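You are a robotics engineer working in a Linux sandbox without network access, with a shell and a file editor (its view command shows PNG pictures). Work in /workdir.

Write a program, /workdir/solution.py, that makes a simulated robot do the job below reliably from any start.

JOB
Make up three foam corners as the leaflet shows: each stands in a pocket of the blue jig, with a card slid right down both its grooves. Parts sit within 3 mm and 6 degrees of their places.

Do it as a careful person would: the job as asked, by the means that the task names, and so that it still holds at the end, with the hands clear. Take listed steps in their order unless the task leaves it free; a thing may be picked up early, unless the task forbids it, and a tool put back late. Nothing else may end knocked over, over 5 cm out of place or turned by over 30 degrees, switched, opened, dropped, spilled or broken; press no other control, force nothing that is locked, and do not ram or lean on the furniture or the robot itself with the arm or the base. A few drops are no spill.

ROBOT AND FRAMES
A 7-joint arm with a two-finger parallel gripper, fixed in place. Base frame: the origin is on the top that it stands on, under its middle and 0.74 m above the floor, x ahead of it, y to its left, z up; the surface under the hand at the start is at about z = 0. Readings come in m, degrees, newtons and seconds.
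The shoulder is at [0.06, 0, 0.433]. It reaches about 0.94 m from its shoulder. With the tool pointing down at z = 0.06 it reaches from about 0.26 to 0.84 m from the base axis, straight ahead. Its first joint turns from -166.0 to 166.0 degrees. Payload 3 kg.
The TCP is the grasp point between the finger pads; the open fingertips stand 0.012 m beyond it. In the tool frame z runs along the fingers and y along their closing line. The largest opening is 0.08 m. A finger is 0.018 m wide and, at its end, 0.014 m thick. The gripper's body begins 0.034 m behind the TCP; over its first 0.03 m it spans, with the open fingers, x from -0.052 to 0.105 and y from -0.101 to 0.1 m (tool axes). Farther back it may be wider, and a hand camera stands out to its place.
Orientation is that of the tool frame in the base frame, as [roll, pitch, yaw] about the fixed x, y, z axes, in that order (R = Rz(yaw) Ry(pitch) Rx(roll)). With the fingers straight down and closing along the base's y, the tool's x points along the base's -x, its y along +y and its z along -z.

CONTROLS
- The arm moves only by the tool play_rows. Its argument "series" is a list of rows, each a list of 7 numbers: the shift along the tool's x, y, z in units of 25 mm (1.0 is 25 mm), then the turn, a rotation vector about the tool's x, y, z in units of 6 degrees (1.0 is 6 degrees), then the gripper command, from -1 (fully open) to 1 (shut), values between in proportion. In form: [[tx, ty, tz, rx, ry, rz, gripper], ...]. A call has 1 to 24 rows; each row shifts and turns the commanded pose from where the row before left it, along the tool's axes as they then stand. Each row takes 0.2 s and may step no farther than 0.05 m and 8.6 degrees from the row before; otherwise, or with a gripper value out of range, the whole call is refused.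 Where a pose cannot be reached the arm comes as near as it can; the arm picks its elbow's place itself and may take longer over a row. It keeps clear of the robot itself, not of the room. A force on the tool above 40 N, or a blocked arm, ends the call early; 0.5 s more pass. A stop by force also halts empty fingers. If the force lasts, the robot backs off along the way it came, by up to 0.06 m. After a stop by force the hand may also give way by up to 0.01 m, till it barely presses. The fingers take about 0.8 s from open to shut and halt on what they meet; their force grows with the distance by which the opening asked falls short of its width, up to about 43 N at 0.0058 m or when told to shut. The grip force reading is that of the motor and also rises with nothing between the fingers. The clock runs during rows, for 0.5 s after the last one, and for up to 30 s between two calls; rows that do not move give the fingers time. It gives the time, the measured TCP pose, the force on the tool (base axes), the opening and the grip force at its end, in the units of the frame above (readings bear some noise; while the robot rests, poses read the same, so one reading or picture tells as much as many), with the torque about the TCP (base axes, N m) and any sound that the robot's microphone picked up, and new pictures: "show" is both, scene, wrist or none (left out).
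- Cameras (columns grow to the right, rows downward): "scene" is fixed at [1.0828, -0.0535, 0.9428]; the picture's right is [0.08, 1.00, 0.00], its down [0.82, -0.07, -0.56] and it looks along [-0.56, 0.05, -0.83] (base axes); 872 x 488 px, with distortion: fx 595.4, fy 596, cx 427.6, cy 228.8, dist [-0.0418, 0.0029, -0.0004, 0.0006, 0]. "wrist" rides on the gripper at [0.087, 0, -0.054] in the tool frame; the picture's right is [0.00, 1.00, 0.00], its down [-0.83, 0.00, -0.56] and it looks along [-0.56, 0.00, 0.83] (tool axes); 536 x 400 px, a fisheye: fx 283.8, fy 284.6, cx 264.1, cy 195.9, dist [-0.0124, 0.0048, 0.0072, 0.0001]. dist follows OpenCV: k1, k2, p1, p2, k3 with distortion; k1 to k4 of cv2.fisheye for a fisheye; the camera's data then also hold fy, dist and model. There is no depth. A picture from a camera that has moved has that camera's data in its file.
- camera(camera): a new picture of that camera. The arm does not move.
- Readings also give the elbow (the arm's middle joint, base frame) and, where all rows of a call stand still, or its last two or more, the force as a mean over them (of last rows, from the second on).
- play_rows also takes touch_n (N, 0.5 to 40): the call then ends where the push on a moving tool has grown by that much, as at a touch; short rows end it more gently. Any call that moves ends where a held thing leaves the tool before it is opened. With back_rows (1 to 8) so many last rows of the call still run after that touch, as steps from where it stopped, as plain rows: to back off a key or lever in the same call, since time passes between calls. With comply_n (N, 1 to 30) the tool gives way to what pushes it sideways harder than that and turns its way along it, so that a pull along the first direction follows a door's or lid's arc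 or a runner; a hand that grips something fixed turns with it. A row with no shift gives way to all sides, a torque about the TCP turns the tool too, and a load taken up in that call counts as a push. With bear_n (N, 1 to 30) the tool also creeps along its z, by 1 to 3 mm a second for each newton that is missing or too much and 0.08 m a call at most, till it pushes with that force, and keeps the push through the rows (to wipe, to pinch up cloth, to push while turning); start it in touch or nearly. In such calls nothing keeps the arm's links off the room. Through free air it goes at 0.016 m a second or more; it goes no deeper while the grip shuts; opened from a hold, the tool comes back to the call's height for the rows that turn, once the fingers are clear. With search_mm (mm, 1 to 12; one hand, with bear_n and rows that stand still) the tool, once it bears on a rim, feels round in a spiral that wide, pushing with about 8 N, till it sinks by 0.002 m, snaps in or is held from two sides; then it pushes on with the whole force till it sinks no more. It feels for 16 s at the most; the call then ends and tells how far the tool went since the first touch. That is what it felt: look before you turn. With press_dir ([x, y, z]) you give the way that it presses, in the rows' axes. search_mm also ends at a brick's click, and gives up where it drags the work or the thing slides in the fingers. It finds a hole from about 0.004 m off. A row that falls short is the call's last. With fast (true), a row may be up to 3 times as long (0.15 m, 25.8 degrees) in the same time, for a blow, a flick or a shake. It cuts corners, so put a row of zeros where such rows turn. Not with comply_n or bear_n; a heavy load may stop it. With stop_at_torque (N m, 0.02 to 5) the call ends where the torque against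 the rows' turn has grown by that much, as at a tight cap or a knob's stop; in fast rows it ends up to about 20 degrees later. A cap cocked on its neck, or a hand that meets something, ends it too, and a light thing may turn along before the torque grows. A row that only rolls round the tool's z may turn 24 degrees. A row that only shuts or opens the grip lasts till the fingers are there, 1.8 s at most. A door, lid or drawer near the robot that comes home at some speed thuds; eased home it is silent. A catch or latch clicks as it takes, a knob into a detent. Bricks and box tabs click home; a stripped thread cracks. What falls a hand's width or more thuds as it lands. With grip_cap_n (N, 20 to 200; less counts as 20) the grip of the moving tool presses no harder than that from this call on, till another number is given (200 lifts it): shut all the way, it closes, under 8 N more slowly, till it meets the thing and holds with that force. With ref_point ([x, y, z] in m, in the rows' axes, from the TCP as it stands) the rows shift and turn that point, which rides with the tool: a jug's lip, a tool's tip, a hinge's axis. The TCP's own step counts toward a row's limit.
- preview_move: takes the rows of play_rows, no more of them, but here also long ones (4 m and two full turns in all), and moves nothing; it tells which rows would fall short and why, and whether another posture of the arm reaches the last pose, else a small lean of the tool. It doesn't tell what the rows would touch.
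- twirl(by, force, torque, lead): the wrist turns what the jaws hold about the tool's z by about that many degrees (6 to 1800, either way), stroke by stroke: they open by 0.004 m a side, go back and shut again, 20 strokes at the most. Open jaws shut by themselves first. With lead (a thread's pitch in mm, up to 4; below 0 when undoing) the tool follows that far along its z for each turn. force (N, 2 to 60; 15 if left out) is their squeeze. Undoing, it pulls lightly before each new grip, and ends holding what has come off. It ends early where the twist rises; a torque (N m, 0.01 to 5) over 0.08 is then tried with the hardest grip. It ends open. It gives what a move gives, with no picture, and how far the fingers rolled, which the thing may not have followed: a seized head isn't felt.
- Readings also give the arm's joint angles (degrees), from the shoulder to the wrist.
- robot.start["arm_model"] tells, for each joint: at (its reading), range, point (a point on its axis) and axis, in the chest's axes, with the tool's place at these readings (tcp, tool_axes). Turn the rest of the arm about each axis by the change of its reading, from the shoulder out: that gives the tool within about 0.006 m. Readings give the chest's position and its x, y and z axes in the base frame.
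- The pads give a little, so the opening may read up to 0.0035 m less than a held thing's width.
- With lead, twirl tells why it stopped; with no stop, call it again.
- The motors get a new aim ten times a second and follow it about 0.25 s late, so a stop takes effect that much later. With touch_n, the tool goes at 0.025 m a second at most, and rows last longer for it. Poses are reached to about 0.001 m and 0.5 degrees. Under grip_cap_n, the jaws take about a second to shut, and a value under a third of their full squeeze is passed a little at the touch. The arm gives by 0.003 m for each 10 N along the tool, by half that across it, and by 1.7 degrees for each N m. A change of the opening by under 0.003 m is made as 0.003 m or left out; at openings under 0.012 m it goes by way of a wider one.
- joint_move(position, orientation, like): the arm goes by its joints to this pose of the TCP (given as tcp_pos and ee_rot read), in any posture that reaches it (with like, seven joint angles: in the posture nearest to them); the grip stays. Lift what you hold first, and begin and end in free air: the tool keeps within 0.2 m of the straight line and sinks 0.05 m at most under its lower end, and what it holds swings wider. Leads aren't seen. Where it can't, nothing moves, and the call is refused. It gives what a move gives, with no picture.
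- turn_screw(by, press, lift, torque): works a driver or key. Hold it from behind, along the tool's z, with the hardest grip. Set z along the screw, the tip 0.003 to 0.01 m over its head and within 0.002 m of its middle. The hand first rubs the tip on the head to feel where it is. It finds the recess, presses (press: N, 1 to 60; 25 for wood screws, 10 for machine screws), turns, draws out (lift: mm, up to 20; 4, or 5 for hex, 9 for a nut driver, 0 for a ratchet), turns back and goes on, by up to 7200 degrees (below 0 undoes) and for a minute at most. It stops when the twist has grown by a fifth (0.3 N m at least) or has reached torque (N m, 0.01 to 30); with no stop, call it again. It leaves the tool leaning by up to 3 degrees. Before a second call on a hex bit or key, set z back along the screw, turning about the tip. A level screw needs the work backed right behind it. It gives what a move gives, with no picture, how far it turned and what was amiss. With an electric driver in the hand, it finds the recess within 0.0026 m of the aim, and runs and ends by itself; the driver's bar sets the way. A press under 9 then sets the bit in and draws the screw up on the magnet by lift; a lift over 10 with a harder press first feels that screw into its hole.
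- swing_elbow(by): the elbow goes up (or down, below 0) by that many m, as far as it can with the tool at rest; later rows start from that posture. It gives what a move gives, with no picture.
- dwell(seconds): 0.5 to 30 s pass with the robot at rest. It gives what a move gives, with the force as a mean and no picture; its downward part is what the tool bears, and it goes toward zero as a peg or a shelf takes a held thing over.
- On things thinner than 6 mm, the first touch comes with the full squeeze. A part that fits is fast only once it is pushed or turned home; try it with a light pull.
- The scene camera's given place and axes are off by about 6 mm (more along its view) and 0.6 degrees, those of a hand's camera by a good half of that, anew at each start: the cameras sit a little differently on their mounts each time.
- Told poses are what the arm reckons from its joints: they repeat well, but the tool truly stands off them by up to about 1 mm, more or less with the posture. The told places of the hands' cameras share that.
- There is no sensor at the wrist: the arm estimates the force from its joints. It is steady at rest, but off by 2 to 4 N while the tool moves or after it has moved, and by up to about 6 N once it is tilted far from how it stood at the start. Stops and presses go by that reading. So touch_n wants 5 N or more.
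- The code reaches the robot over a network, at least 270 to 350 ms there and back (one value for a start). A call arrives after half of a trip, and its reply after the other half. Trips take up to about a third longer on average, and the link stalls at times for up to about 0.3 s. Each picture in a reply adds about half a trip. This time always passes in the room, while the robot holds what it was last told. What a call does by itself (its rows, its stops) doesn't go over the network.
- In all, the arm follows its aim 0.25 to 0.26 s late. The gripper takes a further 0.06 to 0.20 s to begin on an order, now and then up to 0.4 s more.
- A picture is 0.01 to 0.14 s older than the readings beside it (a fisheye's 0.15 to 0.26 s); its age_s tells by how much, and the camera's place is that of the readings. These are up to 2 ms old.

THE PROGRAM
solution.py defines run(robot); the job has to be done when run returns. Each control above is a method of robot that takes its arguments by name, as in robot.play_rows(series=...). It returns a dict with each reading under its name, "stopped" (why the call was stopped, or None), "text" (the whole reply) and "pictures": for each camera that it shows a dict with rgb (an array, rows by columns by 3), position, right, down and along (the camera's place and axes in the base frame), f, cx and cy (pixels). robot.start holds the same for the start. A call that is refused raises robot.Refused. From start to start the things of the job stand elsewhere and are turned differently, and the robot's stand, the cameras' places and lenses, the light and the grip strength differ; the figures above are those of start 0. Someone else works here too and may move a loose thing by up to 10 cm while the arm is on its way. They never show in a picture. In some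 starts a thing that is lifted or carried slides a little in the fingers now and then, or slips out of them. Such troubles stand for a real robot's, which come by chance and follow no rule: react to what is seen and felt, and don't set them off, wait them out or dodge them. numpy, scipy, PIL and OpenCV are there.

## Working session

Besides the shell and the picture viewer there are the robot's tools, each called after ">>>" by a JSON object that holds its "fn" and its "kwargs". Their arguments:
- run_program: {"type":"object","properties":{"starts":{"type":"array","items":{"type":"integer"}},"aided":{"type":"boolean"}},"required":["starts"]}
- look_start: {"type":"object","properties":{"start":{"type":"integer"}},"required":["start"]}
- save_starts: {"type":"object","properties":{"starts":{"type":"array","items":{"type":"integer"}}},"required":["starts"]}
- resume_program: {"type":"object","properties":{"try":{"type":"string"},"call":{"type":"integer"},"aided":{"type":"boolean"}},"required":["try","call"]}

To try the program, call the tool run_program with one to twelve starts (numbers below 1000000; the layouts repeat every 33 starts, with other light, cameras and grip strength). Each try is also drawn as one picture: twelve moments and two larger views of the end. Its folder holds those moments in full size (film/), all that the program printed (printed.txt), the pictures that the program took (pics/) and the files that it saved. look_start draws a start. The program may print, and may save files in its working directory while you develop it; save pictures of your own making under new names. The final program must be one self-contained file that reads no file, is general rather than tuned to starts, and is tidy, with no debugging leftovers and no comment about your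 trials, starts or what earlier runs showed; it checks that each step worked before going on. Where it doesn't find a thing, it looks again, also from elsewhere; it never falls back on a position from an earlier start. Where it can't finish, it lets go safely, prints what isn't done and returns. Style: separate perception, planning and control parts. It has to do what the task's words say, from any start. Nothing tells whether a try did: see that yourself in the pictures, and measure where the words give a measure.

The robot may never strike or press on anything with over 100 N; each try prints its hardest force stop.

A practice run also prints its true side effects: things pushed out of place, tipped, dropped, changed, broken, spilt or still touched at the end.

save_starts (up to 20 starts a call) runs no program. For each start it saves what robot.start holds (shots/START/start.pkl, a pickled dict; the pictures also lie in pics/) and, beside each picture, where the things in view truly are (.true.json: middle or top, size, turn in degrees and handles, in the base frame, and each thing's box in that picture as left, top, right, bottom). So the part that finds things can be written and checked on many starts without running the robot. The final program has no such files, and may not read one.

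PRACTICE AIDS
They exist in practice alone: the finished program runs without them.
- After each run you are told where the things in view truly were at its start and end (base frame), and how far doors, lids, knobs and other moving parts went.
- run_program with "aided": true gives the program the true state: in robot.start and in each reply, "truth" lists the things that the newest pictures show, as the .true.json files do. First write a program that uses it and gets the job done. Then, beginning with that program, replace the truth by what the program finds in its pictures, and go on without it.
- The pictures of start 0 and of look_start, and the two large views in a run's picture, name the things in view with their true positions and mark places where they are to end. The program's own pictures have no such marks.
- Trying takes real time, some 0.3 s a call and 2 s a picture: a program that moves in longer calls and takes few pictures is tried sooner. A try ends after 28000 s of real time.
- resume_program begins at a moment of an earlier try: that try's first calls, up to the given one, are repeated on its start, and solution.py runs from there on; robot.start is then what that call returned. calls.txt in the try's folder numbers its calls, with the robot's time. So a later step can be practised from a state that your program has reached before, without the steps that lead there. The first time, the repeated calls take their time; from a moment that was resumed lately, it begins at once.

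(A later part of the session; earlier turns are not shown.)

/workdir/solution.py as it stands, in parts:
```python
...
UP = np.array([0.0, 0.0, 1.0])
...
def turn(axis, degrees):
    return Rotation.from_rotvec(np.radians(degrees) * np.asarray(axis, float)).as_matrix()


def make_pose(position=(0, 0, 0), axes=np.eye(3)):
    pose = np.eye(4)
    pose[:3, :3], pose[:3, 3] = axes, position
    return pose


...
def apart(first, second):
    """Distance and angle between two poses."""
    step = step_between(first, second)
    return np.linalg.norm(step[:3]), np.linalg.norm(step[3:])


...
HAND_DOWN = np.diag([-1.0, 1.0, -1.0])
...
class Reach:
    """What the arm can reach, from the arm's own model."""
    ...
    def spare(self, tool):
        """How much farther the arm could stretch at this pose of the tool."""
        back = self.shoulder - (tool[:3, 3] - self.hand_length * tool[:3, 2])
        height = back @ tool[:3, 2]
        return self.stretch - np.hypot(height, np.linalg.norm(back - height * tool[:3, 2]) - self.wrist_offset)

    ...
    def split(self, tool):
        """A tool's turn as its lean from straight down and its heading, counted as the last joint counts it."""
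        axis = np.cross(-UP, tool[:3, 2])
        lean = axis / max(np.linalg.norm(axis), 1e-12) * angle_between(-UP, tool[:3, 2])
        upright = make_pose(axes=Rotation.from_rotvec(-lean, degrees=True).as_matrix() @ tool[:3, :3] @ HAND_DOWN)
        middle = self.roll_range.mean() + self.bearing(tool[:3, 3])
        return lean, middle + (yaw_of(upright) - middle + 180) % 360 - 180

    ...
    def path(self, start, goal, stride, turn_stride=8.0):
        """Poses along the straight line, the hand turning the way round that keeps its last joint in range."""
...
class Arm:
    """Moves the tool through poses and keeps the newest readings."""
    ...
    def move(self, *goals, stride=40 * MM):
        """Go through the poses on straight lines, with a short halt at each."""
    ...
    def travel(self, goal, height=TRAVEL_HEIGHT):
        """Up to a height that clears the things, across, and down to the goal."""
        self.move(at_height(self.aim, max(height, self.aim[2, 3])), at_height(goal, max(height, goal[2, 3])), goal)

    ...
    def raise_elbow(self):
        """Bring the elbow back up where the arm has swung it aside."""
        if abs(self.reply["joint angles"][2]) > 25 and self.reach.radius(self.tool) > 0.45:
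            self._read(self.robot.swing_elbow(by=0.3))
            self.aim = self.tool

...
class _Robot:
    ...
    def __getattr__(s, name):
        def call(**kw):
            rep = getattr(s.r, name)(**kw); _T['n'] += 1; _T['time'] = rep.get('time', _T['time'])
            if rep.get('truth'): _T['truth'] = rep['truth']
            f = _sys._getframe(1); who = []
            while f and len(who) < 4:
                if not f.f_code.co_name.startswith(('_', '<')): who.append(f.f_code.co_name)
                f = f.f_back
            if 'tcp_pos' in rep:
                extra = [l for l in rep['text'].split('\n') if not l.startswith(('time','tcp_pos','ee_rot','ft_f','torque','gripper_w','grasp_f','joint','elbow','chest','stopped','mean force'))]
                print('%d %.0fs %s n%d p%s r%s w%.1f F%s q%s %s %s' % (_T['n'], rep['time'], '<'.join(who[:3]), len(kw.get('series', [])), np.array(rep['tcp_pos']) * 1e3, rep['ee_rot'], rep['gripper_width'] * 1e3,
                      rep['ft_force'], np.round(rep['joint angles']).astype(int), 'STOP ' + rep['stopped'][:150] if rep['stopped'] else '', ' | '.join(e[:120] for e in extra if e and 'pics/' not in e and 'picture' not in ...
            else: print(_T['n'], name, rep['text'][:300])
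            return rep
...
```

>>> {"fn": "run_program", "kwargs": {"starts": [1,2,4,5], "aided": true}}

```text
start 1: the program ran to its end; ended at 429 s after 226 calls; force stops 0; side effects: none; picture: runs/009_start1/film.png
truly, at the start (base frame, m): corner jig middle [0.388, 0.298, 0.015], turned -55.0 degrees; grooved foam corner middle [0.742, 0.226, 0.056], turned -177.0 degrees; kraft facing card middle [0.117, 0.344, 0.047], turned 180.0 degrees; kraft facing card middle [0.117, 0.285, 0.047], turned 180.0 degrees; grooved foam corner middle [0.616, 0.23, 0.056], turned -89.0 degrees; kraft facing card middle [0.117, 0.234, 0.047], turned 180.0 degrees; kraft facing card middle [0.033, 0.34, 0.047], turned 180.0 degrees; grooved foam corner middle [0.701, 0.424, 0.055], turned 18.0 degrees; kraft facing card middle [0.033, 0.285, 0.047], turned 180.0 degrees; kraft facing card middle [0.033, 0.23, 0.047], turned 180.0 degrees; card stand middle [0.075, 0.287, 0.012], turned 180.0 degrees
truly, at the end (base frame, m): corner jig middle [0.388, 0.298, 0.015], turned -55.0 degrees; grooved foam corner middle [0.388, 0.293, 0.064], turned -55.0 degrees; kraft facing card middle [0.117, 0.344, 0.047], turned 180.0 degrees; kraft facing card middle [0.117, 0.285, 0.047], turned 180.0 degrees; grooved foam corner middle [0.323, 0.386, 0.064], turned -55.0 degrees; kraft facing card middle [0.117, 0.234, 0.047], turned 180.0 degrees; kraft facing card middle [0.033, 0.34, 0.047], turned 180.0 degrees; grooved foam corner middle [0.451, 0.201, 0.064], turned -56.0 degrees; kraft facing card middle [0.033, 0.285, 0.047], turned 180.0 degrees; kraft facing card middle [0.033, 0.23, 0.047], turned 180.0 degrees; corner leaflet middle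 [0.389, -0.03, 0.133], turned 173.0 degrees; corner board middle [0.68, 0.289, 0.003], turned 179.0 degrees
0.0, -145.6] w0.0 F[0.7, -0.1, -0.1] q[ 36   6  -6 152   3  22  -7]  
   VIEW 67 wrist
   held card None  err [313.2 -23.1 126.5] 34.5
   locate grooved foam corner (452.5 200.8 14.0 y-55.6 t0.1) merit 0.88 moved [0.4 0.7 0. ] [ 0.  -0.2  0.1]  err [ 1.4 -0.2 -0. ] 0.4
212 405s move<travel<slide_card n1 p[431.1 211.3 193.9] r[-179.9, 0.1, -145.6] w0.0 F[0.2, 0.2, -0.2] q[ 36   9  -6 151   2  20  -6]  
213 406s picture<wrist<new n1 p[431.  211.3 193.9] r[-179.9, 0.1, -145.6] w0.0 F[0.1, 0.2, 0.0] q[ 36   9  -6 151   2  20  -6]  
   VIEW 68 wrist
   held card None  err [314.1 -73.7 113.9] 34.4
   locate grooved foam corner (452.4 201.2 14.0 y-55.7 t0.2) merit 0.89 moved [-0.4  0.1  0. ] [ 0.1  0.  -0.1]  err [1.2 0.2 0. ] 0.3
214 408s move<slide_card<run n1 p[431.1 211.2 192. ] r[-179.9, 0.1, -145.6] w0.0 F[0.1, 0.0, 0.5] q[ 36   9  -6 151   2  20  -6]  
215 410s feel<slide_card<run n5 p[430.7 211.2 182.9] r[-179.9, 0.1, -145.6] w0.0 F[0.2, 0.6, 0.5] q[ 36  11  -6 151   3  18  -7]  
216 411s move<slide_card<run n1 p[430.3 213.4 183.1] r[-179.9, 0.1, -145.6] w0.0 F[0.2, 0.2, 0.3] q[ 36  11  -6 151   3  18  -6]  
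217 412s picture<wrist<new n1 p[430.4 213.3 183.1] r[-179.9, 0.1, -145.6] w0.0 F[0.2, 0.2, 0.3] q[ 36  11  -6 151   3  18  -6]  
   VIEW 69 wrist
218 415s feel<slide_card<run n9 p[429.1 212.6 171.4] r[-179.8, 0.5, -145.6] w0.0 F[-0.4, 1.1, 0.4] q[ 39  13  -8 151   6  16  -8]  
219 418s feel<slide_card<run n9 p[429.1 212.8 128.5] r[-179.8, 0.5, -145.6] w0.0 F[0.4, 0.1, 0.9] q[ 36  21  -4 149   8   9 -10]  
220 419s picture<wrist<new n1 p[428.9 212.8 128.3] r[-179.8, 0.5, -145.6] w0.0 F[0.4, 0.2, 0.9] q[ 36  21  -4 149   8   9 -10]  
   VIEW 70 wrist
221 421s open<slide_card<run n2 p[429.  212.8 128.3] r[-179.8, 0.5, -145.6] w9.9 F[0.4, 0.2, 0.9] q[ 36  21  -4 149   8   9 -10]  
222 422s move<slide_card<run n2 p[428.7 212.5 168.4] r[-179.8, 0.6, -145.6] w9.9 F[0.6, 0.0, -1.9] q[ 38  13  -7 151   6  15  -8]  
223 423s picture<wrist<new n1 p[428.9 212.4 168.1] r[-179.8, 0.5, -145.6] w9.9 F[0.5, 0.0, -1.8] q[ 38  13  -7 151   6  15  -8]  
   VIEW 71 wrist
224 426s move<travel<look_at n9 p[448.6 181.8 189.9] r[179.9, -4.4, -100.1] w9.9 F[0.2, -0.8, -1.3] q[ 31  10  -5 149  -6  24 -48]  
225 427s picture<wrist<new n1 p[448.7 181.9 190.1] r[179.9, -4.3, -100.2] w9.9 F[0.2, -0.8, -1.3] q[ 31  10  -5 149  -6  24 -48]  
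   VIEW 72 wrist
226 429s move<run<run n3 p[449.1 181.7 299.9] r[179.9, -4.3, -100.2] w9.9 F[-0.6, -0.3, -1.3] q[ 31  -7  -5 148  -6  42 -49]

start 2: the program ran to its end; ended at 82 s after 35 calls; force stops 0; side effects: none; picture: runs/009_start2/film.png
truly, at the start (base frame, m): corner jig middle [0.421, 0.312, 0.015], turned 93.0 degrees; grooved foam corner middle [0.846, 0.168, 0.056], turned -16.0 degrees; kraft facing card middle [0.167, 0.344, 0.047], turned 180.0 degrees; kraft facing card middle [0.167, 0.285, 0.047], turned 180.0 degrees; grooved foam corner middle [0.655, 0.226, 0.056], turned -91.0 degrees; kraft facing card middle [0.167, 0.234, 0.047], turned 180.0 degrees; kraft facing card middle [0.083, 0.34, 0.047], turned 180.0 degrees; grooved foam corner middle [0.74, 0.416, 0.055], turned -6.0 degrees; kraft facing card middle [0.083, 0.285, 0.047], turned 180.0 degrees; kraft facing card middle [0.083, 0.23, 0.047], turned 180.0 degrees; card stand middle [0.125, 0.287, 0.012], turned 180.0 degrees; corner leaflet middle [0.464, -0.008, 0.133], turned 177.0 degrees
truly, at the end (base frame, m): corner jig middle [0.421, 0.312, 0.015], turned 93.0 degrees; grooved foam corner middle [0.846, 0.168, 0.056], turned -16.0 degrees; kraft facing card middle [0.167, 0.344, 0.047], turned 180.0 degrees; kraft facing card middle [0.167, 0.285, 0.047], turned 180.0 degrees; grooved foam corner middle [0.43, 0.203, 0.064], turned 93.0 degrees; kraft facing card middle [0.167, 0.234, 0.047], turned 180.0 degrees; kraft facing card middle [0.083, 0.34, 0.047], turned 180.0 degrees; grooved foam corner middle [0.74, 0.416, 0.055], turned -6.0 degrees; kraft facing card middle [0.083, 0.285, 0.047], turned 180.0 degrees; kraft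 facing card middle [0.083, 0.23, 0.047], turned 180.0 degrees; card stand middle [0.125, 0.287, 0.012], turned 180.0 degrees; corner leaflet middle [0.464, -0.008, 0.133], turned 177.0 degrees
l<seat_corner n24 p[474.3 182.1 236.3] r[179.7, 0.0, -26.2] w19.5 F[1.5, 0.7, 0.4] q[  18    5    6  146   -2   29 -129]  
25 63s move<travel<seat_corner n6 p[443.3 168.4 224.6] r[179.8, -0.1, 2.0] w19.5 F[-0.3, 0.8, 0.7] q[  16    2    7  153   -1   25 -157]  
26 64s picture<wrist<new n1 p[443.2 168.4 224.7] r[179.8, -0.1, 1.9] w19.5 F[-0.1, 0.8, 0.7] q[  16    2    7  153   -1   25 -157]  
   VIEW 9 wrist
   locate grooved foam corner (430.0 201.9 133.4 y92.6 t0.6) merit 0.77 moved [-0.4 -0.3 -1. ] [-0.4  0.3 -0.2]  err [-1.5 -0.9 -1.6] 0.6
   locate corner jig (420.6 311.8 -0.0 y92.7 t0.0) merit 0.95 moved [-0.1  0.1 -0. ] [-0. -0. -0.]  err [-0.4 -0.2 -0. ] -0.3
27 66s move<travel<seat_corner n3 p[443.4 168.1 130.5] r[179.9, 0.5, 2.0] w19.5 F[0.7, 0.5, 0.9] q[  20   20    2  150   -4   10 -155]  
28 67s picture<wrist<new n1 p[443.3 168.2 130.8] r[179.9, 0.5, 2.0] w19.5 F[0.6, 0.5, 0.8] q[  20   20    2  150   -4   11 -155]  
   VIEW 10 wrist
   locate grooved foam corner (429.0 201.9 40.1 y92.8 t0.2) merit 0.74 moved [ 0.1 -0.1  0.4] [ 0.1 -0.1  0.1]  err [-1.8 -1.1 -0.9] 0.8
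   locate corner jig (420.3 311.8 0.1 y92.8 t0.1) merit 0.94 moved [-0.   0.4  0.1] [ 0.1 -0.1  0. ]  err [-0.7 -0.3  0.1] -0.2
29 69s move<seat_corner<run n1 p[442.3 167.6 127.1] r[179.9, 0.5, 2.0] w19.5 F[0.9, 0.5, 0.7] q[  20   20    2  150   -4   10 -155]  
30 71s feel<set_down<seat_corner n6 p[443.1 168.3 104.1] r[-179.7, 0.7, 2.0] w19.5 F[0.5, -0.8, 3.8] q[  20   25    3  149   -5    7 -155]  
31 73s open<set_down<seat_corner n2 p[443.  168.3 103. ] r[-179.7, 0.7, 2.0] w46.5 F[0.6, -0.1, 1.4] q[  20   25    3  149   -5    7 -155]  
32 75s move<set_down<seat_corner n3 p[443.7 168.2 153.5] r[-179.7, 0.6, 2.0] w46.5 F[0.8, -0.2, -0.4] q[  17   16    6  151   -4   14 -156]  
33 76s picture<wrist<new n1 p[443.5 168.3 153.1] r[-179.7, 0.7, 2.0] w46.5 F[0.7, -0.2, -0.1] q[  17   16    6  151   -4   14 -156]  
   VIEW 11 wrist
   locate grooved foam corner (429.2 202.7 14.1 y92.7 t0.2) merit 0.85 moved [ 0.6 -0.6  0.1] [-0.1 -0.1 -0.1]  err [-0.8 -0.4  0.1] -0.3
34 78s open<pick_card<slide_card n2 p[443.5 168.3 153.1] r[-179.7, 0.7, 2.0] w22.6 F[0.7, -0.3, -0.2] q[  17   16    6  151   -4   14 -156]  
35 82s move<travel<look_at n16 p[213.2 207.5 189.8] r[178.3, -2.2, -62.8] w22.6 F[1.0, 0.9, 0.4] q[  -4  -30   82  174   67   32 -106]  out of reach, approached as far as the arm can: row 12 (row 12: the arm would meet the robot's body; short by 0.022 m an
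Not done: the arm fell short

start 4: the program ran to its end; ended at 83 s after 34 calls; force stops 0; side effects: none; picture: runs/009_start4/film.png
truly, at the start (base frame, m): corner jig middle [0.402, 0.306, 0.015], turned -105.0 degrees; grooved foam corner middle [0.858, 0.231, 0.055], turned 144.0 degrees; kraft facing card middle [0.117, 0.344, 0.047], turned 180.0 degrees; kraft facing card middle [0.117, 0.285, 0.047], turned 180.0 degrees; grooved foam corner middle [0.631, 0.231, 0.056], turned -82.0 degrees; kraft facing card middle [0.117, 0.234, 0.047], turned 180.0 degrees; kraft facing card middle [0.033, 0.34, 0.047], turned 180.0 degrees; grooved foam corner middle [0.681, 0.361, 0.056], turned 99.0 degrees; kraft facing card middle [0.033, 0.285, 0.047], turned 180.0 degrees; kraft facing card middle [0.033, 0.23, 0.047], turned 180.0 degrees; corner leaflet middle [0.399, 0.006, 0.133], turned -180.0 degrees; corner board middle [0.688, 0.297, 0.003], turned -174.0 degrees
truly, at the end (base frame, m): corner jig middle [0.402, 0.306, 0.015], turned -105.0 degrees; grooved foam corner middle [0.858, 0.231, 0.055], turned 144.0 degrees; kraft facing card middle [0.117, 0.344, 0.047], turned 180.0 degrees; kraft facing card middle [0.117, 0.285, 0.047], turned 180.0 degrees; grooved foam corner middle [0.428, 0.412, 0.064], turned -105.0 degrees; kraft facing card middle [0.117, 0.234, 0.047], turned 180.0 degrees; kraft facing card middle [0.033, 0.34, 0.047], turned 180.0 degrees; grooved foam corner middle [0.681, 0.361, 0.056], turned 99.0 degrees; kraft facing card middle [0.033, 0.285, 0.047], turned 180.0 degrees; kraft facing card middle [0.033, 0.23, 0.047], turned 180.0 degrees; card stand middle [0.075, 0.287, 0.012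], turned 180.0 degrees; corner leaflet middle [0.399, 0.006, 0.133], turned -180.0 degrees
0]  
   VIEW 8 wrist
   locate grooved foam corner (631.2 232.2 135.8 y-83.0 t0.1) merit 0.77 moved [-1.2 -0.1 -0.2] [-0.2 -0.  -0.8]  err [ 0.3  1.3 -0.2] -1.0
24 64s move<travel<seat_corner n11 p[458.3 392.8 224.7] r[-179.8, 0.5, -104.1] w19.6 F[0.8, -0.7, -0.4] q[ 27  21  17 126 -11  34 -24]  
25 66s picture<wrist<new n1 p[458.4 392.7 223.4] r[-179.8, 0.5, -104.1] w19.6 F[1.8, -0.1, -0.6] q[ 27  21  17 126 -11  34 -24]  
   VIEW 9 wrist
   locate grooved foam corner (428.1 413.6 133.1 y-104.8 t0.3) merit 0.81 moved [ 0.1  0.2 -1.1] [ 0.2 -0.5  0.1]  err [ 0.9  1.6 -1.9] -0.8
   locate corner jig (402.1 306.9 -0.2 y-105.1 t0.1) merit 0.85 moved [-0.2 -0.4 -0.2] [0.  0.  0.1]  err [ 0.1  0.8 -0.2] -0.1
26 68s move<travel<seat_corner n3 p[458.2 392.3 129.7] r[-179.8, 0.8, -104.6] w19.6 F[1.0, 0.3, -0.6] q[ 30  34  12 124 -17  24 -19]  
27 69s picture<wrist<new n1 p[458.1 392.  129.6] r[-179.8, 0.7, -104.6] w19.6 F[1.2, 0.2, -0.7] q[ 30  34  13 124 -17  24 -19]  
   VIEW 10 wrist
   locate grooved foam corner (428.1 413.4 39.5 y-105.3 t0.3) merit 0.77 moved [0.1 0.  0.1] [-0.  -0.1  0. ]  err [ 0.8  1.3 -1.5] -0.3
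   locate corner jig (401.9 306.5 -0.5 y-105.0 t0.1) merit 0.83 moved [ 0.4 -0.1 -0.3] [-0.  -0.   0.1]  err [-0.1  0.5 -0.5] -0.0
28 70s move<seat_corner<run n1 p[458.2 392.3 125.3] r[-179.8, 0.7, -104.6] w19.6 F[0.3, -0.8, -0.7] q[ 30  34  12 123 -17  23 -19]  
29 72s feel<set_down<seat_corner n6 p[458.2 391.4 103.3] r[179.9, 0.7, -104.2] w19.6 F[1.3, 0.0, 1.8] q[ 31  37  12 122 -18  22 -19]  
30 74s open<set_down<seat_corner n2 p[458.1 391.3 103.2] r[179.9, 0.7, -104.2] w45.6 F[1.3, -0.5, 0.4] q[ 31  37  12 122 -18  22 -19]  
31 75s move<set_down<seat_corner n3 p[458.6 390.8 153.4] r[179.9, 0.7, -104.3] w45.6 F[0.6, -2.1, -1.7] q[ 29  30  14 124 -15  26 -21]  
32 76s picture<wrist<new n1 p[458.3 391.  152.9] r[179.9, 0.7, -104.2] w45.6 F[0.5, -2.2, -1.5] q[ 29  30  14 124 -15  26 -21]  
   VIEW 11 wrist
   locate grooved foam corner (427.6 412.2 14.0 y-105.0 t0.2) merit 0.86 moved [1.1 0.5 0.4] [0.  0.1 0. ]  err [-0.4  0.1  0. ] -0.0
33 79s open<pick_card<slide_card n2 p[458.3 391.  153. ] r[179.9, 0.7, -104.2] w21.7 F[0.5, -2.3, -1.6] q[ 29  30  14 124 -15  26 -21]  
34 82s move<travel<look_at n13 p[111.6 251.2 190.8] r[179.8, -3.6, -92.4] w21.7 F[2.0, 0.4, -1.0] q[ 21 -29  80 174  64  33 -50]  out of reach, approached as far as the arm can: row 12 (row 12: the arm would meet the robot's body; short by 0.013 m an
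Not done: the arm fell short

start 5: the program ran to its end; ended at 28 s after 11 calls; force stops 0; side effects: none; picture: runs/009_start5/film.png
truly, at the start (base frame, m): corner jig middle [0.464, 0.358, 0.015], turned 157.0 degrees; grooved foam corner middle [0.858, 0.275, 0.056], turned -176.0 degrees; kraft facing card middle [0.217, 0.394, 0.047], turned 180.0 degrees; kraft facing card middle [0.217, 0.335, 0.047], turned 180.0 degrees; grooved foam corner middle [0.732, 0.277, 0.056], turned -88.0 degrees; kraft facing card middle [0.217, 0.284, 0.047], turned 180.0 degrees; kraft facing card middle [0.133, 0.39, 0.047], turned 180.0 degrees; grooved foam corner middle [0.778, 0.49, 0.054], turned 44.0 degrees; kraft facing card middle [0.133, 0.335, 0.047], turned 180.0 degrees; kraft facing card middle [0.133, 0.28, 0.047], turned 180.0 degrees; corner leaflet middle [0.489, 0.034, 0.133], turned -173.0 degrees
truly, at the end (base frame, m): corner jig middle [0.464, 0.358, 0.015], turned 157.0 degrees; grooved foam corner middle [0.858, 0.275, 0.056], turned -176.0 degrees; kraft facing card middle [0.217, 0.394, 0.047], turned 180.0 degrees; kraft facing card middle [0.217, 0.335, 0.047], turned 180.0 degrees; grooved foam corner middle [0.732, 0.277, 0.056], turned -88.0 degrees; kraft facing card middle [0.217, 0.284, 0.047], turned 180.0 degrees; kraft facing card middle [0.133, 0.39, 0.047], turned 180.0 degrees; grooved foam corner middle [0.778, 0.49, 0.054], turned 44.0 degrees; kraft facing card middle [0.133, 0.335, 0.047], turned 180.0 degrees; kraft facing card middle [0.133, 0.28, 0.047], turned 180.0 degrees; corner leaflet middle [0.489, 0.034, 0.133], turned -173.0 degrees; card stand middle [0.175, 0.337, 0.012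], turned 180.0 degrees; corner board middle [0.795, 0.337, 0.003], turned -180.0 degrees
 0.2 1.3s
7 19s move<travel<survey n13 p[467.9 351.9 260. ] r[180.0, -0.1, -39.0] w80.0 F[1.3, -0.9, -1.0] q[ -7  20  47 129 -22  40 -85]  
8 20s picture<wrist<new n1 p[468. 352. 260.] r[-180.0, -0.1, -39.2] w80.0 F[1.4, -0.9, -1.1] q[ -7  20  47 129 -22  40 -84]  
   VIEW 3 wrist
   find corner jig (467.4 357.6 -0.2 y157.5 t0.3) merit 0.98  err [ 3.4 -0.4 -0.2] 0.5 1.4s
   find corner jig (456.4 361.7 -2.5 y157.4 t0.8) merit 0.62  err [-7.4  3.8 -2.5] 0.4 1.4s
   find corner jig (419.6 377.1 -1.8 y157.4 t0.9) merit 0.36  err [-44.2  19.1  -1.8] 0.4 1.4s
   find corner jig (449.4 366.6 -3.5 y-22.6 t1.1) merit 0.33  err [-14.3   8.5  -3.5] 0.4 1.4s
9 24s move<travel<survey n10 p[468.4 353.1 190.3] r[179.9, 0.0, 30.9] w80.0 F[1.8, 0.9, -0.6] q[ -11   35   50  126  -45   39 -140]  
10 25s picture<wrist<new n1 p[468.2 353.2 190.3] r[179.9, 0.0, 30.7] w80.0 F[1.9, 0.9, -0.7] q[ -11   35   50  126  -45   39 -139]  
   VIEW 4 wrist
   find corner jig (465.2 360.9 -0.3 y157.4 t0.4) merit 0.95  err [ 1.2  2.8 -0.3] 0.4 1.6s
   find corner jig (482.7 352.3 -2.2 y156.9 t1.4) merit 0.53  err [18.8 -6.  -2.2] -0.1 1.6s
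   find corner jig (447.8 368.2 -1.0 y-22.6 t0.4) merit 0.49  err [-16.1  10.2  -1. ] 0.4 1.6s
   find corner jig (451.0 365.9 -1.4 y156.9 t1.4) merit 0.48  err [-12.9   7.6  -1.4] -0.1 1.6s
   calibrated [2.2 1.6 0.8] [-0.13, -0.01, -0.05] (464.3 357.7 -0.0 y157.5 t0.0)  err [ 0.3 -0.3 -0. ] 0.5
11 28s picture<scene<new n1 p[468.2 353.2 190.3] r[179.9, 0.0, 30.7] w80.0 F[1.8, 0.9, -0.6] q[ -11   35   50  126  -45   39 -139]  
   VIEW 5 scene
   find grooved foam corner (863.1 269.7 -0.8 y-176.1 t1.0) merit 0.92  err [ 5.  -4.4 -6.8] -0.1 4.4s
   find grooved foam corner (785.0 484.4 0.1 y43.2 t3.5) merit 0.85  err [ 6.7 -2.6 -4. ] -0.8 4.4s
   find grooved foam corner (737.9 273.4 1.8 y-88.0 t0.6) merit 0.82  err [ 5.9 -3.1 -4.2] 0.0 4.4s
   find grooved foam corner (590.9 -88.3 2.3 y-110.7 t1.7) merit 0.53  err [-140.5 -366.7   -3.7] -22.7 4.4s
CRASH Traceback (most recent call last):
  File "solution.py", line 1160, in run
    try: _run(_Robot(robot))
         ~~~~^^^^^^^^^^^^^^^
  File "solution.py", line 1086, in run
    job.survey()
    ~~~~~~~~~~^^
  File "solution.py", line 965, in survey
    self.rough_stand = find_things(scene, STANDS, others=self.things(), height_doubt=8, slots=self.stocked)[0][0]
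                       ~~~~~~~~~~~~~~~~~~~~~~~~~~~~~~~~~~~~~~~~~~~~~~~~~~~~~~~~~~~~~~~~~~~~~~~~~~~~~~~~~~~~^^^
IndexError: list index out of range
```

View /workdir/runs/008_start0/film.png

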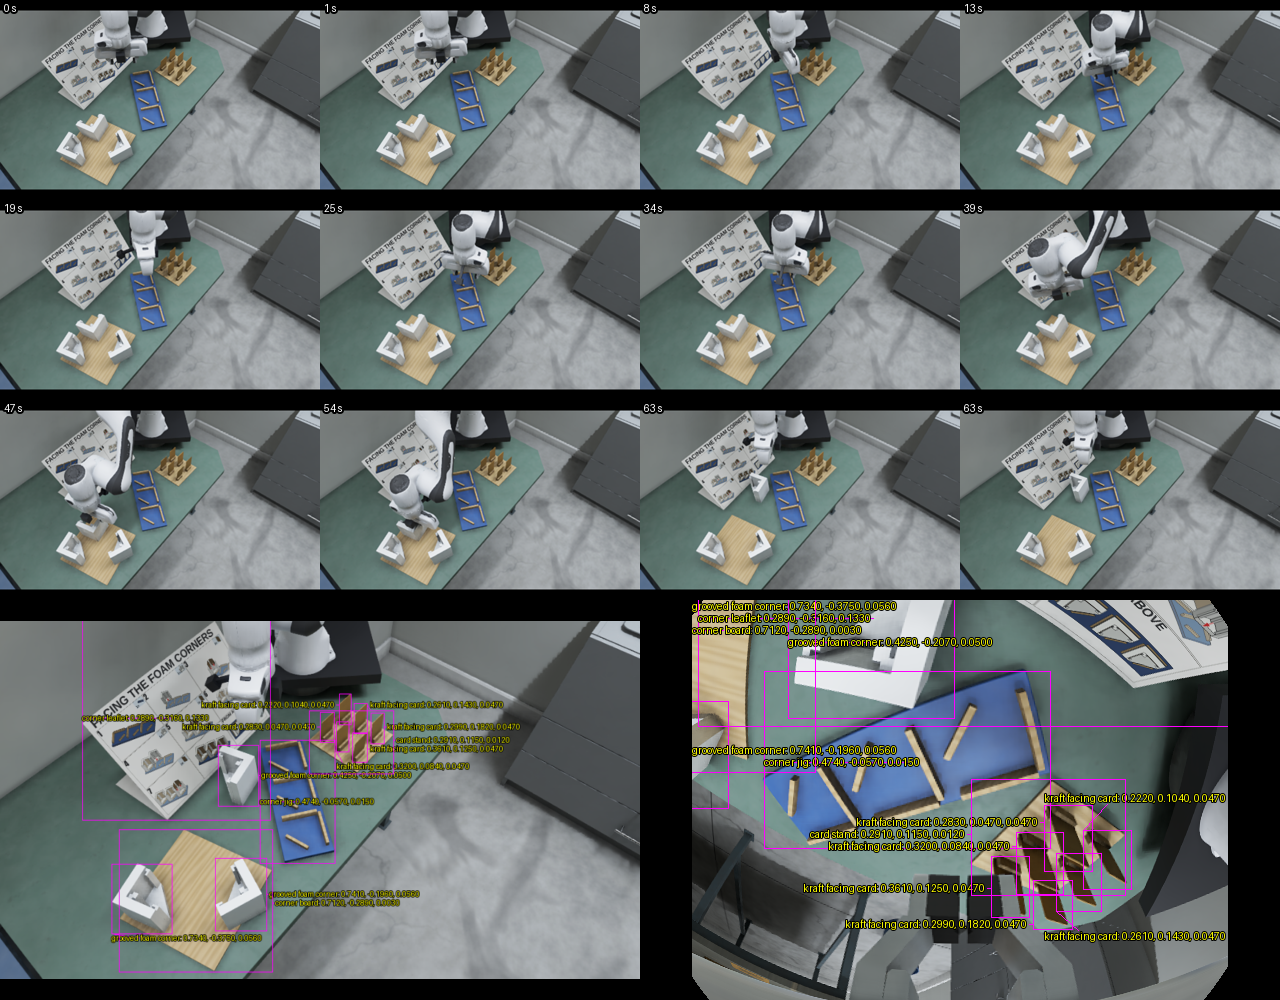

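```bash
cd /workdir && cat > dev/exp4.py <<'E'

def run(robot):
    reach=Reach(robot.start); arm=Arm(robot,reach)
    def pv(*goals):
        poses=[]
        for a,b in zip((arm.aim,)+goals,goals): poses+=reach.path(a,b,0.1,45)
        rows=[[*(s[:3]/0.025).tolist(),*(s[3:]/6).tolist(),0] for s in map(step_between,[arm.aim]+poses,poses)]
        return robot.preview_move(series=rows)
    def P(r,b,z,h,lean=0):
        return make_pose(reach.shoulder*[1,1,0]+[r*np.cos(np.radians(b)),r*np.sin(np.radians(b)),z], turn(turn(UP,b)[:,1],-lean)@turn(UP,h)@HAND_DOWN)
    first=True
    for h in (0,180,90,-90+360):
        arm.travel(P(0.4,90,0.2,h))
        for z in (0.084,0.12,0.15,0.19,0.22,0.26):
            out=[]
            for r in (0.2,0.215,0.23,0.245,0.26,0.28):
                rep=pv(P(0.36,90,z,h),P(r,90,z,h))
                if first: print(rep); first=False
                t=rep['text']; out.append('%.3f:%s'%(r,t[:140].replace('\n',' ') if r==0.2 else ('X' if 'short' in t and 'no row' not in t else 'ok')))
            print(h,z,out)
    arm.travel(P(0.7,30,0.2,30))
    for lean in (0,15,30,40):
        for sp in (0.02,0.012,0.008,0.004,0.0,-0.004):
            r=min(np.arange(.7,.95,.0005),key=lambda r:abs(reach.spare(P(r,30,0.25,30,lean))-sp))
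            try: arm.move(P(r,30,0.25,30,lean),stride=0.02)
            except Trouble as e: print('T',e)
            print('lean',lean,'sp',sp,'r %.3f'%r,'miss',apart(arm.tool,P(r,30,0.25,30,lean)),arm.reply['joint angles'],arm.reply['ft_force'],[l for l in arm.reply['text'].split('\n') if 'reach' in l])
        arm.move(P(0.7,30,0.25,30))
E
cat src/[a-e]*.py dev/exp4.py > solution.py
```

```text
(no output)
```

>>> {"fn": "run_program", "kwargs": {"starts": [1], "aided": true}}

```text
start 1: the program ran to its end; ended at 129 s after 180 calls; force stops 0; side effects: none; picture: runs/010_start1/film.png
truly, at the start (base frame, m): corner jig middle [0.388, 0.298, 0.015], turned -55.0 degrees; grooved foam corner middle [0.742, 0.226, 0.056], turned -177.0 degrees; kraft facing card middle [0.117, 0.344, 0.047], turned 180.0 degrees; kraft facing card middle [0.117, 0.285, 0.047], turned 180.0 degrees; grooved foam corner middle [0.616, 0.23, 0.056], turned -89.0 degrees; kraft facing card middle [0.117, 0.234, 0.047], turned 180.0 degrees; kraft facing card middle [0.033, 0.34, 0.047], turned 180.0 degrees; grooved foam corner middle [0.701, 0.424, 0.055], turned 18.0 degrees; kraft facing card middle [0.033, 0.285, 0.047], turned 180.0 degrees; kraft facing card middle [0.033, 0.23, 0.047], turned 180.0 degrees; card stand middle [0.075, 0.287, 0.012], turned 180.0 degrees
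truly, at the end (base frame, m): corner jig middle [0.388, 0.298, 0.015], turned -55.0 degrees; grooved foam corner middle [0.742, 0.226, 0.056], turned -177.0 degrees; grooved foam corner middle [0.616, 0.23, 0.056], turned -89.0 degrees; grooved foam corner middle [0.701, 0.424, 0.055], turned 18.0 degrees; kraft facing card middle [0.033, 0.23, 0.047], turned 180.0 degrees; corner board middle [0.68, 0.289, 0.003], turned 179.0 degrees
[0.3, 0.2, -0.6] []
lean 15 sp -0.004 r 0.862 miss (np.float64(0.003878535653590972), np.float64(0.3072787639704259)) [35.7, 77.3, -21.6, 25.9, 22.5, 63.5, -4.4] [-0.5, 0.3, -0.6] ['out of reach, approached as far as the arm can: row 1 (row 1: the arm is stretched; short by 0.004 m and 0.0 degrees)']
lean 30 sp 0.02 r 0.877 miss (np.float64(0.00247547463964745), np.float64(0.31622772989364156)) [40.3, 65.5, -18.3, 54.0, 24.2, 33.5, -10.1] [0.4, 0.6, -0.7] []
lean 30 sp 0.012 r 0.885 miss (np.float64(0.0021628175382808756), np.float64(0.19992437266977806)) [39.1, 68.6, -18.1, 48.5, 23.9, 35.2, -9.3] [-0.4, 0.8, -1.1] []
lean 30 sp 0.008 r 0.889 miss (np.float64(0.0015259386056997698), np.float64(0.26446077584280914)) [38.5, 70.5, -18.3, 44.9, 23.5, 36.8, -8.4] [-0.3, 0.9, -0.3] []
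lean 30 sp 0.004 r 0.893 miss (np.float64(0.0006294743783742995), np.float64(0.26446077584280914)) [37.5, 73.3, -18.4, 39.5, 22.9, 39.1, -7.2] [-0.3, 0.9, -0.2] []
lean 30 sp 0.0 r 0.897 miss (np.float64(0.0011141995427476042), np.float64(0.37408485212572146)) [36.4, 77.1, -18.8, 32.2, 21.7, 42.3, -5.4] [-0.5, 1.0, -0.4] []
lean 30 sp -0.004 r 0.901 miss (np.float64(0.00463351175294872), np.float64(0.36055474736066356)) [34.5, 81.6, -18.5, 23.5, 20.8, 46.2, -4.3] [-0.7, 1.2, -1.5] ['out of reach, approached as far as the arm can: row 1 (row 1: the arm is stretched; short by 0.005 m and 0.0 degrees)']
lean 40 sp 0.02 r 0.895 miss (np.float64(0.0023903773244898134), np.float64(0.2751572249258416)) [38.7, 67.7, -14.6, 54.3, 24.4, 19.9, -12.0] [-1.4, 0.3, -1.7] []
lean 40 sp 0.012 r 0.903 miss (np.float64(0.0017305725851918048), np.float64(0.19999999999999288)) [38.1, 71.0, -15.3, 48.2, 23.5, 22.8, -10.2] [-1.0, 0.2, -1.1] []
lean 40 sp 0.008 r 0.907 miss (np.float64(0.0014609321416911153), np.float64(0.19999999999999288)) [37.6, 73.0, -15.6, 44.5, 23.1, 24.3, -9.3] [-1.6, 0.0, -1.1] []
lean 40 sp 0.004 r 0.911 miss (np.float64(0.0012215202634835048), np.float64(0.2751572249258416)) [36.7, 76.2, -16.1, 38.4, 22.3, 27.0, -7.7] [-1.7, -0.6, -1.2] []
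lean 40 sp 0.0 r 0.915 miss (np.float64(0.0009220348815658448), np.float64(0.2751572249258416)) [35.2, 81.2, -16.5, 29.0, 20.8, 31.0, -5.4] [-1.1, -0.6, -1.1] []
lean 40 sp -0.004 r 0.919 miss (np.float64(0.004738939680812481), np.float64(0.2751572249258416)) [35.1, 81.5, -16.4, 28.6, 20.6, 31.1, -5.3] [-0.8, -0.1, -1.4] ['out of reach, approached as far as the arm can: row 1 (row 1: the arm is stretched; short by 0.004 m and 0.0 degrees)']
```

```bash
cd /workdir && cut -c1-330 $(ls -d runs/* | tail -1)/printed.txt
```

```text
{'stopped': None, 'text': "would fall short: row 4 (row 4: the arm would meet the robot's body; short by 0.08 m and 0.0 degrees; no clear posture reaches the last pose from here)", 'would fall short': "row 4 (row 4: the arm would meet the robot's body; short by 0.08 m and 0.0 degrees; no clear posture reaches the last pose from 
0 0.084 ["0.200:would fall short: row 4 (row 4: the arm would meet the robot's body; short by 0.08 m and 0.0 degrees; no clear posture reaches the last pose", '0.215:X', '0.230:X', '0.245:X', '0.260:X', '0.280:ok']
0 0.12 ["0.200:would fall short: row 3 (row 3: the arm would meet the robot's body; short by 0.004 m and 0.0 degrees; no clear posture reaches the last pos", '0.215:ok', '0.230:ok', '0.245:ok', '0.260:ok', '0.280:ok']
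0 0.15 ['0.200:would fall short: row 3 (row 3: joint 4 at its end (1 is at the shoulder); short by 0.02 m and 0.0 degrees; no clear posture reaches the las', '0.215:X', '0.230:ok', '0.245:ok', '0.260:ok', '0.280:ok']
0 0.19 ["0.200:would fall short: row 3 (row 3: the arm would meet the robot's body; short by 0.066 m and 0.0 degrees; another posture of the arm reaches th", '0.215:X', '0.230:X', '0.245:X', '0.260:X', '0.280:ok']
0 0.22 ["0.200:would fall short: row 3 (row 3: the arm would meet the robot's body; short by 0.079 m and 0.0 degrees; another posture of the arm reaches th", '0.215:X', '0.230:X', '0.245:X', '0.260:X', '0.280:ok']
0 0.26 ["0.200:would fall short: row 3 (row 3: the arm would meet the robot's body; short by 0.079 m and 0.0 degrees; another posture of the arm reaches th", '0.215:X', '0.230:X', '0.245:X', '0.260:X', '0.280:ok']
180 0.084 ["0.200:would fall short: row 4 (row 4: the arm would meet the robot's body; short by 0.08 m and 0.0 degrees; no clear posture reaches the last pose", '0.215:X', '0.230:X', '0.245:X', '0.260:X', '0.280:ok']
180 0.12 ["0.200:would fall short: row 3 (row 3: the arm would meet the robot's body; short by 0.005 m and 0.0 degrees; no clear posture reaches the last pos", '0.215:ok', '0.230:ok', '0.245:ok', '0.260:ok', '0.280:ok']
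180 0.15 ['0.200:would fall short: row 3 (row 3: joint 1, 4 at its end (1 is at the shoulder); short by 0.021 m and 0.0 degrees; no clear posture reaches the', '0.215:X', '0.230:ok', '0.245:ok', '0.260:ok', '0.280:ok']
180 0.19 ["0.200:would fall short: row 3 (row 3: the arm would meet the robot's body; short by 0.066 m and 0.0 degrees; another posture of the arm reaches th", '0.215:X', '0.230:X', '0.245:X', '0.260:X', '0.280:ok']
180 0.22 ["0.200:would fall short: row 3 (row 3: the arm would meet the robot's body; short by 0.079 m and 0.0 degrees; another posture of the arm reaches th", '0.215:X', '0.230:X', '0.245:X', '0.260:X', '0.280:ok']
180 0.26 ["0.200:would fall short: row 3 (row 3: the arm would meet the robot's body; short by 0.08 m and 0.0 degrees; another posture of the arm reaches the", '0.215:X', '0.230:X', '0.245:X', '0.260:X', '0.280:ok']
90 0.084 ["0.200:would fall short: row 4 (row 4: the arm would meet the robot's body; short by 0.034 m and 0.0 degrees; no clear posture reaches the last pos", '0.215:X', '0.230:ok', '0.245:ok', '0.260:ok', '0.280:ok']
90 0.12 ["0.200:would fall short: row 3 (row 3: the arm would meet the robot's body; short by 0.01 m and 0.0 degrees; no clear posture reaches the last pose", '0.215:ok', '0.230:ok', '0.245:ok', '0.260:ok', '0.280:ok']
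90 0.15 ['0.200:would fall short: row 3 (row 3: joint 4 at its end (1 is at the shoulder); short by 0.02 m and 0.0 degrees; another posture of the arm reach', '0.215:X', '0.230:ok', '0.245:ok', '0.260:ok', '0.280:ok']
90 0.19 ["0.200:would fall short: row 3 (row 3: the arm would meet the robot's body; short by 0.066 m and 0.0 degrees; another posture of the arm reaches th", '0.215:X', '0.230:X', '0.245:X', '0.260:X', '0.280:ok']
90 0.22 ["0.200:would fall short: row 3 (row 3: the arm would meet the robot's body; short by 0.079 m and 0.0 degrees; another posture of the arm reaches th", '0.215:X', '0.230:X', '0.245:X', '0.260:X', '0.280:ok']
90 0.26 ["0.200:would fall short: row 3 (row 3: the arm would meet the robot's body; short by 0.08 m and 0.0 degrees; another posture of the arm reaches the", '0.215:X', '0.230:X', '0.245:X', '0.260:X', '0.280:ok']
270 0.084 ["0.200:would fall short: row 4 (row 4: the arm would meet the robot's body; short by 0.028 m and 0.0 degrees; no clear posture reaches the last pos", '0.215:X', '0.230:ok', '0.245:ok', '0.260:ok', '0.280:ok']
270 0.12 ['0.200:every row is in reach', '0.215:ok', '0.230:ok', '0.245:ok', '0.260:ok', '0.280:ok']
270 0.15 ["0.200:would fall short: row 3 (row 3: the arm would meet the robot's body; short by 0.05 m and 0.0 degrees; another posture of the arm reaches the", '0.215:X', '0.230:X', '0.245:X', '0.260:ok', '0.280:ok']
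270 0.19 ['0.200:would fall short: row 2, 3 (row 2: joint 4, 7 at its end (1 is at the shoulder); short by 0.003 m and 0.0 degrees; another posture of the ar', '0.215:X', '0.230:X', '0.245:X', '0.260:X', '0.280:X']
270 0.22 ['0.200:would fall short: row 2, 3 (row 2: joint 4, 7 at its end (1 is at the shoulder); short by 0.006 m and 0.0 degrees; another posture of the ar', '0.215:X', '0.230:X', '0.245:X', '0.260:X', '0.280:ok']
270 0.26 ['0.200:would fall short: row 2, 3 (row 2: joint 4, 7 at its end (1 is at the shoulder); short by 0.003 m and 0.0 degrees; another posture of the ar', '0.215:X', '0.230:X', '0.245:X', '0.260:X', '0.280:ok']
lean 0 sp 0.02 r 0.787 miss (np.float64(0.0008254965468710577), np.float64(0.2236067750451286)) [37.2, 59.0, -13.4, 54.3, 12.4, 67.7, -4.7] [0.3, 0.0, 0.3] []
lean 0 sp 0.012 r 0.795 miss (np.float64(0.0012314099765360184), np.float64(0.31622772989363385)) [36.4, 61.9, -13.2, 48.9, 12.4, 70.1, -4.2] [1.1, 0.1, 0.1] []
lean 0 sp 0.008 r 0.799 miss (np.float64(0.0005697958243468155), np.float64(0.31622772989363385)) [35.9, 63.9, -13.0, 45.2, 12.3, 71.6, -3.9] [0.4, 0.3, 0.1] []
lean 0 sp 0.004 r 0.803 miss (np.float64(0.00031676257984613763), np.float64(0.2448776644952676)) [34.8, 68.0, -12.7, 37.5, 12.3, 75.5, -3.3] [0.1, -0.2, -0.1] []
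lean 0 sp 0.0 r 0.807 miss (np.float64(0.0009642648663730481), np.float64(0.17315466812086233)) [33.5, 72.6, -12.3, 28.8, 12.0, 79.2, -2.6] [0.3, 0.1, -0.2] []
lean 0 sp -0.004 r 0.811 miss (np.float64(0.00484000733983079), np.float64(0.2998835205649835)) [33.2, 73.4, -11.6, 27.4, 11.4, 79.9, -2.3] [0.6, 0.3, -0.1] ['out of reach, approached as far as the arm can: row 1 (row 1: the arm is stretched; short by 0.005 m and 0.0 degrees)']
lean 15 sp 0.02 r 0.838 miss (np.float64(0.002218206093052525), np.float64(0.22360677504511212)) [42.8, 63.0, -24.1, 54.1, 25.8, 52.2, -9.3] [-0.1, -0.5, -0.4] []
lean 15 sp 0.012 r 0.846 miss (np.float64(0.0019647582675956354), np.float64(0.3326229483779917)) [41.5, 66.1, -23.8, 48.3, 25.4, 54.4, -8.2] [0.0, 0.3, -0.9] []
lean 15 sp 0.008 r 0.850 miss (np.float64(0.0010606674378962656), np.float64(0.24566797172272706)) [40.4, 68.3, -23.7, 44.0, 25.1, 56.2, -7.4] [0.0, 0.3, -0.3] []
lean 15 sp 0.004 r 0.854 miss (np.float64(0.0010724632406172749), np.float64(0.24566797172272706)) [39.2, 70.8, -23.5, 39.0, 24.8, 58.2, -6.5] [0.1, 0.8, -0.3] []
lean 15 sp 0.0 r 0.858 miss (np.float64(0.000776038286795134), np.float64(0.3299097645294988)) [37.1, 75.0, -23.0, 30.6, 24.1, 61.7, -5.5] [0.3, 0.2, -0.6] []
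lean 15 sp -0.004 r 0.862 miss (np.float64(0.003878535653590972), np.float64(0.3072787639704259)) [35.7, 77.3, -21.6, 25.9, 22.5, 63.5, -4.4] [-0.5, 0.3, -0.6] ['out of reach, approached as far as the arm can: row 1 (row 1: the arm is stretched; short by 0.004 m and 0.0 degrees)']
lean 30 sp 0.02 r 0.877 miss (np.float64(0.00247547463964745), np.float64(0.31622772989364156)) [40.3, 65.5, -18.3, 54.0, 24.2, 33.5, -10.1] [0.4, 0.6, -0.7] []
lean 30 sp 0.012 r 0.885 miss (np.float64(0.0021628175382808756), np.float64(0.19992437266977806)) [39.1, 68.6, -18.1, 48.5, 23.9, 35.2, -9.3] [-0.4, 0.8, -1.1] []
lean 30 sp 0.008 r 0.889 miss (np.float64(0.0015259386056997698), np.float64(0.26446077584280914)) [38.5, 70.5, -18.3, 44.9, 23.5, 36.8, -8.4] [-0.3, 0.9, -0.3] []
lean 30 sp 0.004 r 0.893 miss (np.float64(0.0006294743783742995), np.float64(0.26446077584280914)) [37.5, 73.3, -18.4, 39.5, 22.9, 39.1, -7.2] [-0.3, 0.9, -0.2] []
lean 30 sp 0.0 r 0.897 miss (np.float64(0.0011141995427476042), np.float64(0.37408485212572146)) [36.4, 77.1, -18.8, 32.2, 21.7, 42.3, -5.4] [-0.5, 1.0, -0.4] []
lean 30 sp -0.004 r 0.901 miss (np.float64(0.00463351175294872), np.float64(0.36055474736066356)) [34.5, 81.6, -18.5, 23.5, 20.8, 46.2, -4.3] [-0.7, 1.2, -1.5] ['out of reach, approached as far as the arm can: row 1 (row 1: the arm is stretched; short by 0.005 m and 0.0 degrees)']
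lean 40 sp 0.02 r 0.895 miss (np.float64(0.0023903773244898134), np.float64(0.2751572249258416)) [38.7, 67.7, -14.6, 54.3, 24.4, 19.9, -12.0] [-1.4, 0.3, -1.7] []
lean 40 sp 0.012 r 0.903 miss (np.float64(0.0017305725851918048), np.float64(0.19999999999999288)) [38.1, 71.0, -15.3, 48.2, 23.5, 22.8, -10.2] [-1.0, 0.2, -1.1] []
lean 40 sp 0.008 r 0.907 miss (np.float64(0.0014609321416911153), np.float64(0.19999999999999288)) [37.6, 73.0, -15.6, 44.5, 23.1, 24.3, -9.3] [-1.6, 0.0, -1.1] []
lean 40 sp 0.004 r 0.911 miss (np.float64(0.0012215202634835048), np.float64(0.2751572249258416)) [36.7, 76.2, -16.1, 38.4, 22.3, 27.0, -7.7] [-1.7, -0.6, -1.2] []
lean 40 sp 0.0 r 0.915 miss (np.float64(0.0009220348815658448), np.float64(0.2751572249258416)) [35.2, 81.2, -16.5, 29.0, 20.8, 31.0, -5.4] [-1.1, -0.6, -1.1] []
lean 40 sp -0.004 r 0.919 miss (np.float64(0.004738939680812481), np.float64(0.2751572249258416)) [35.1, 81.5, -16.4, 28.6, 20.6, 31.1, -5.3] [-0.8, -0.1, -1.4] ['out of reach, approached as far as the arm can: row 1 (row 1: the arm is stretched; short by 0.004 m and 0.0 degrees)']
```

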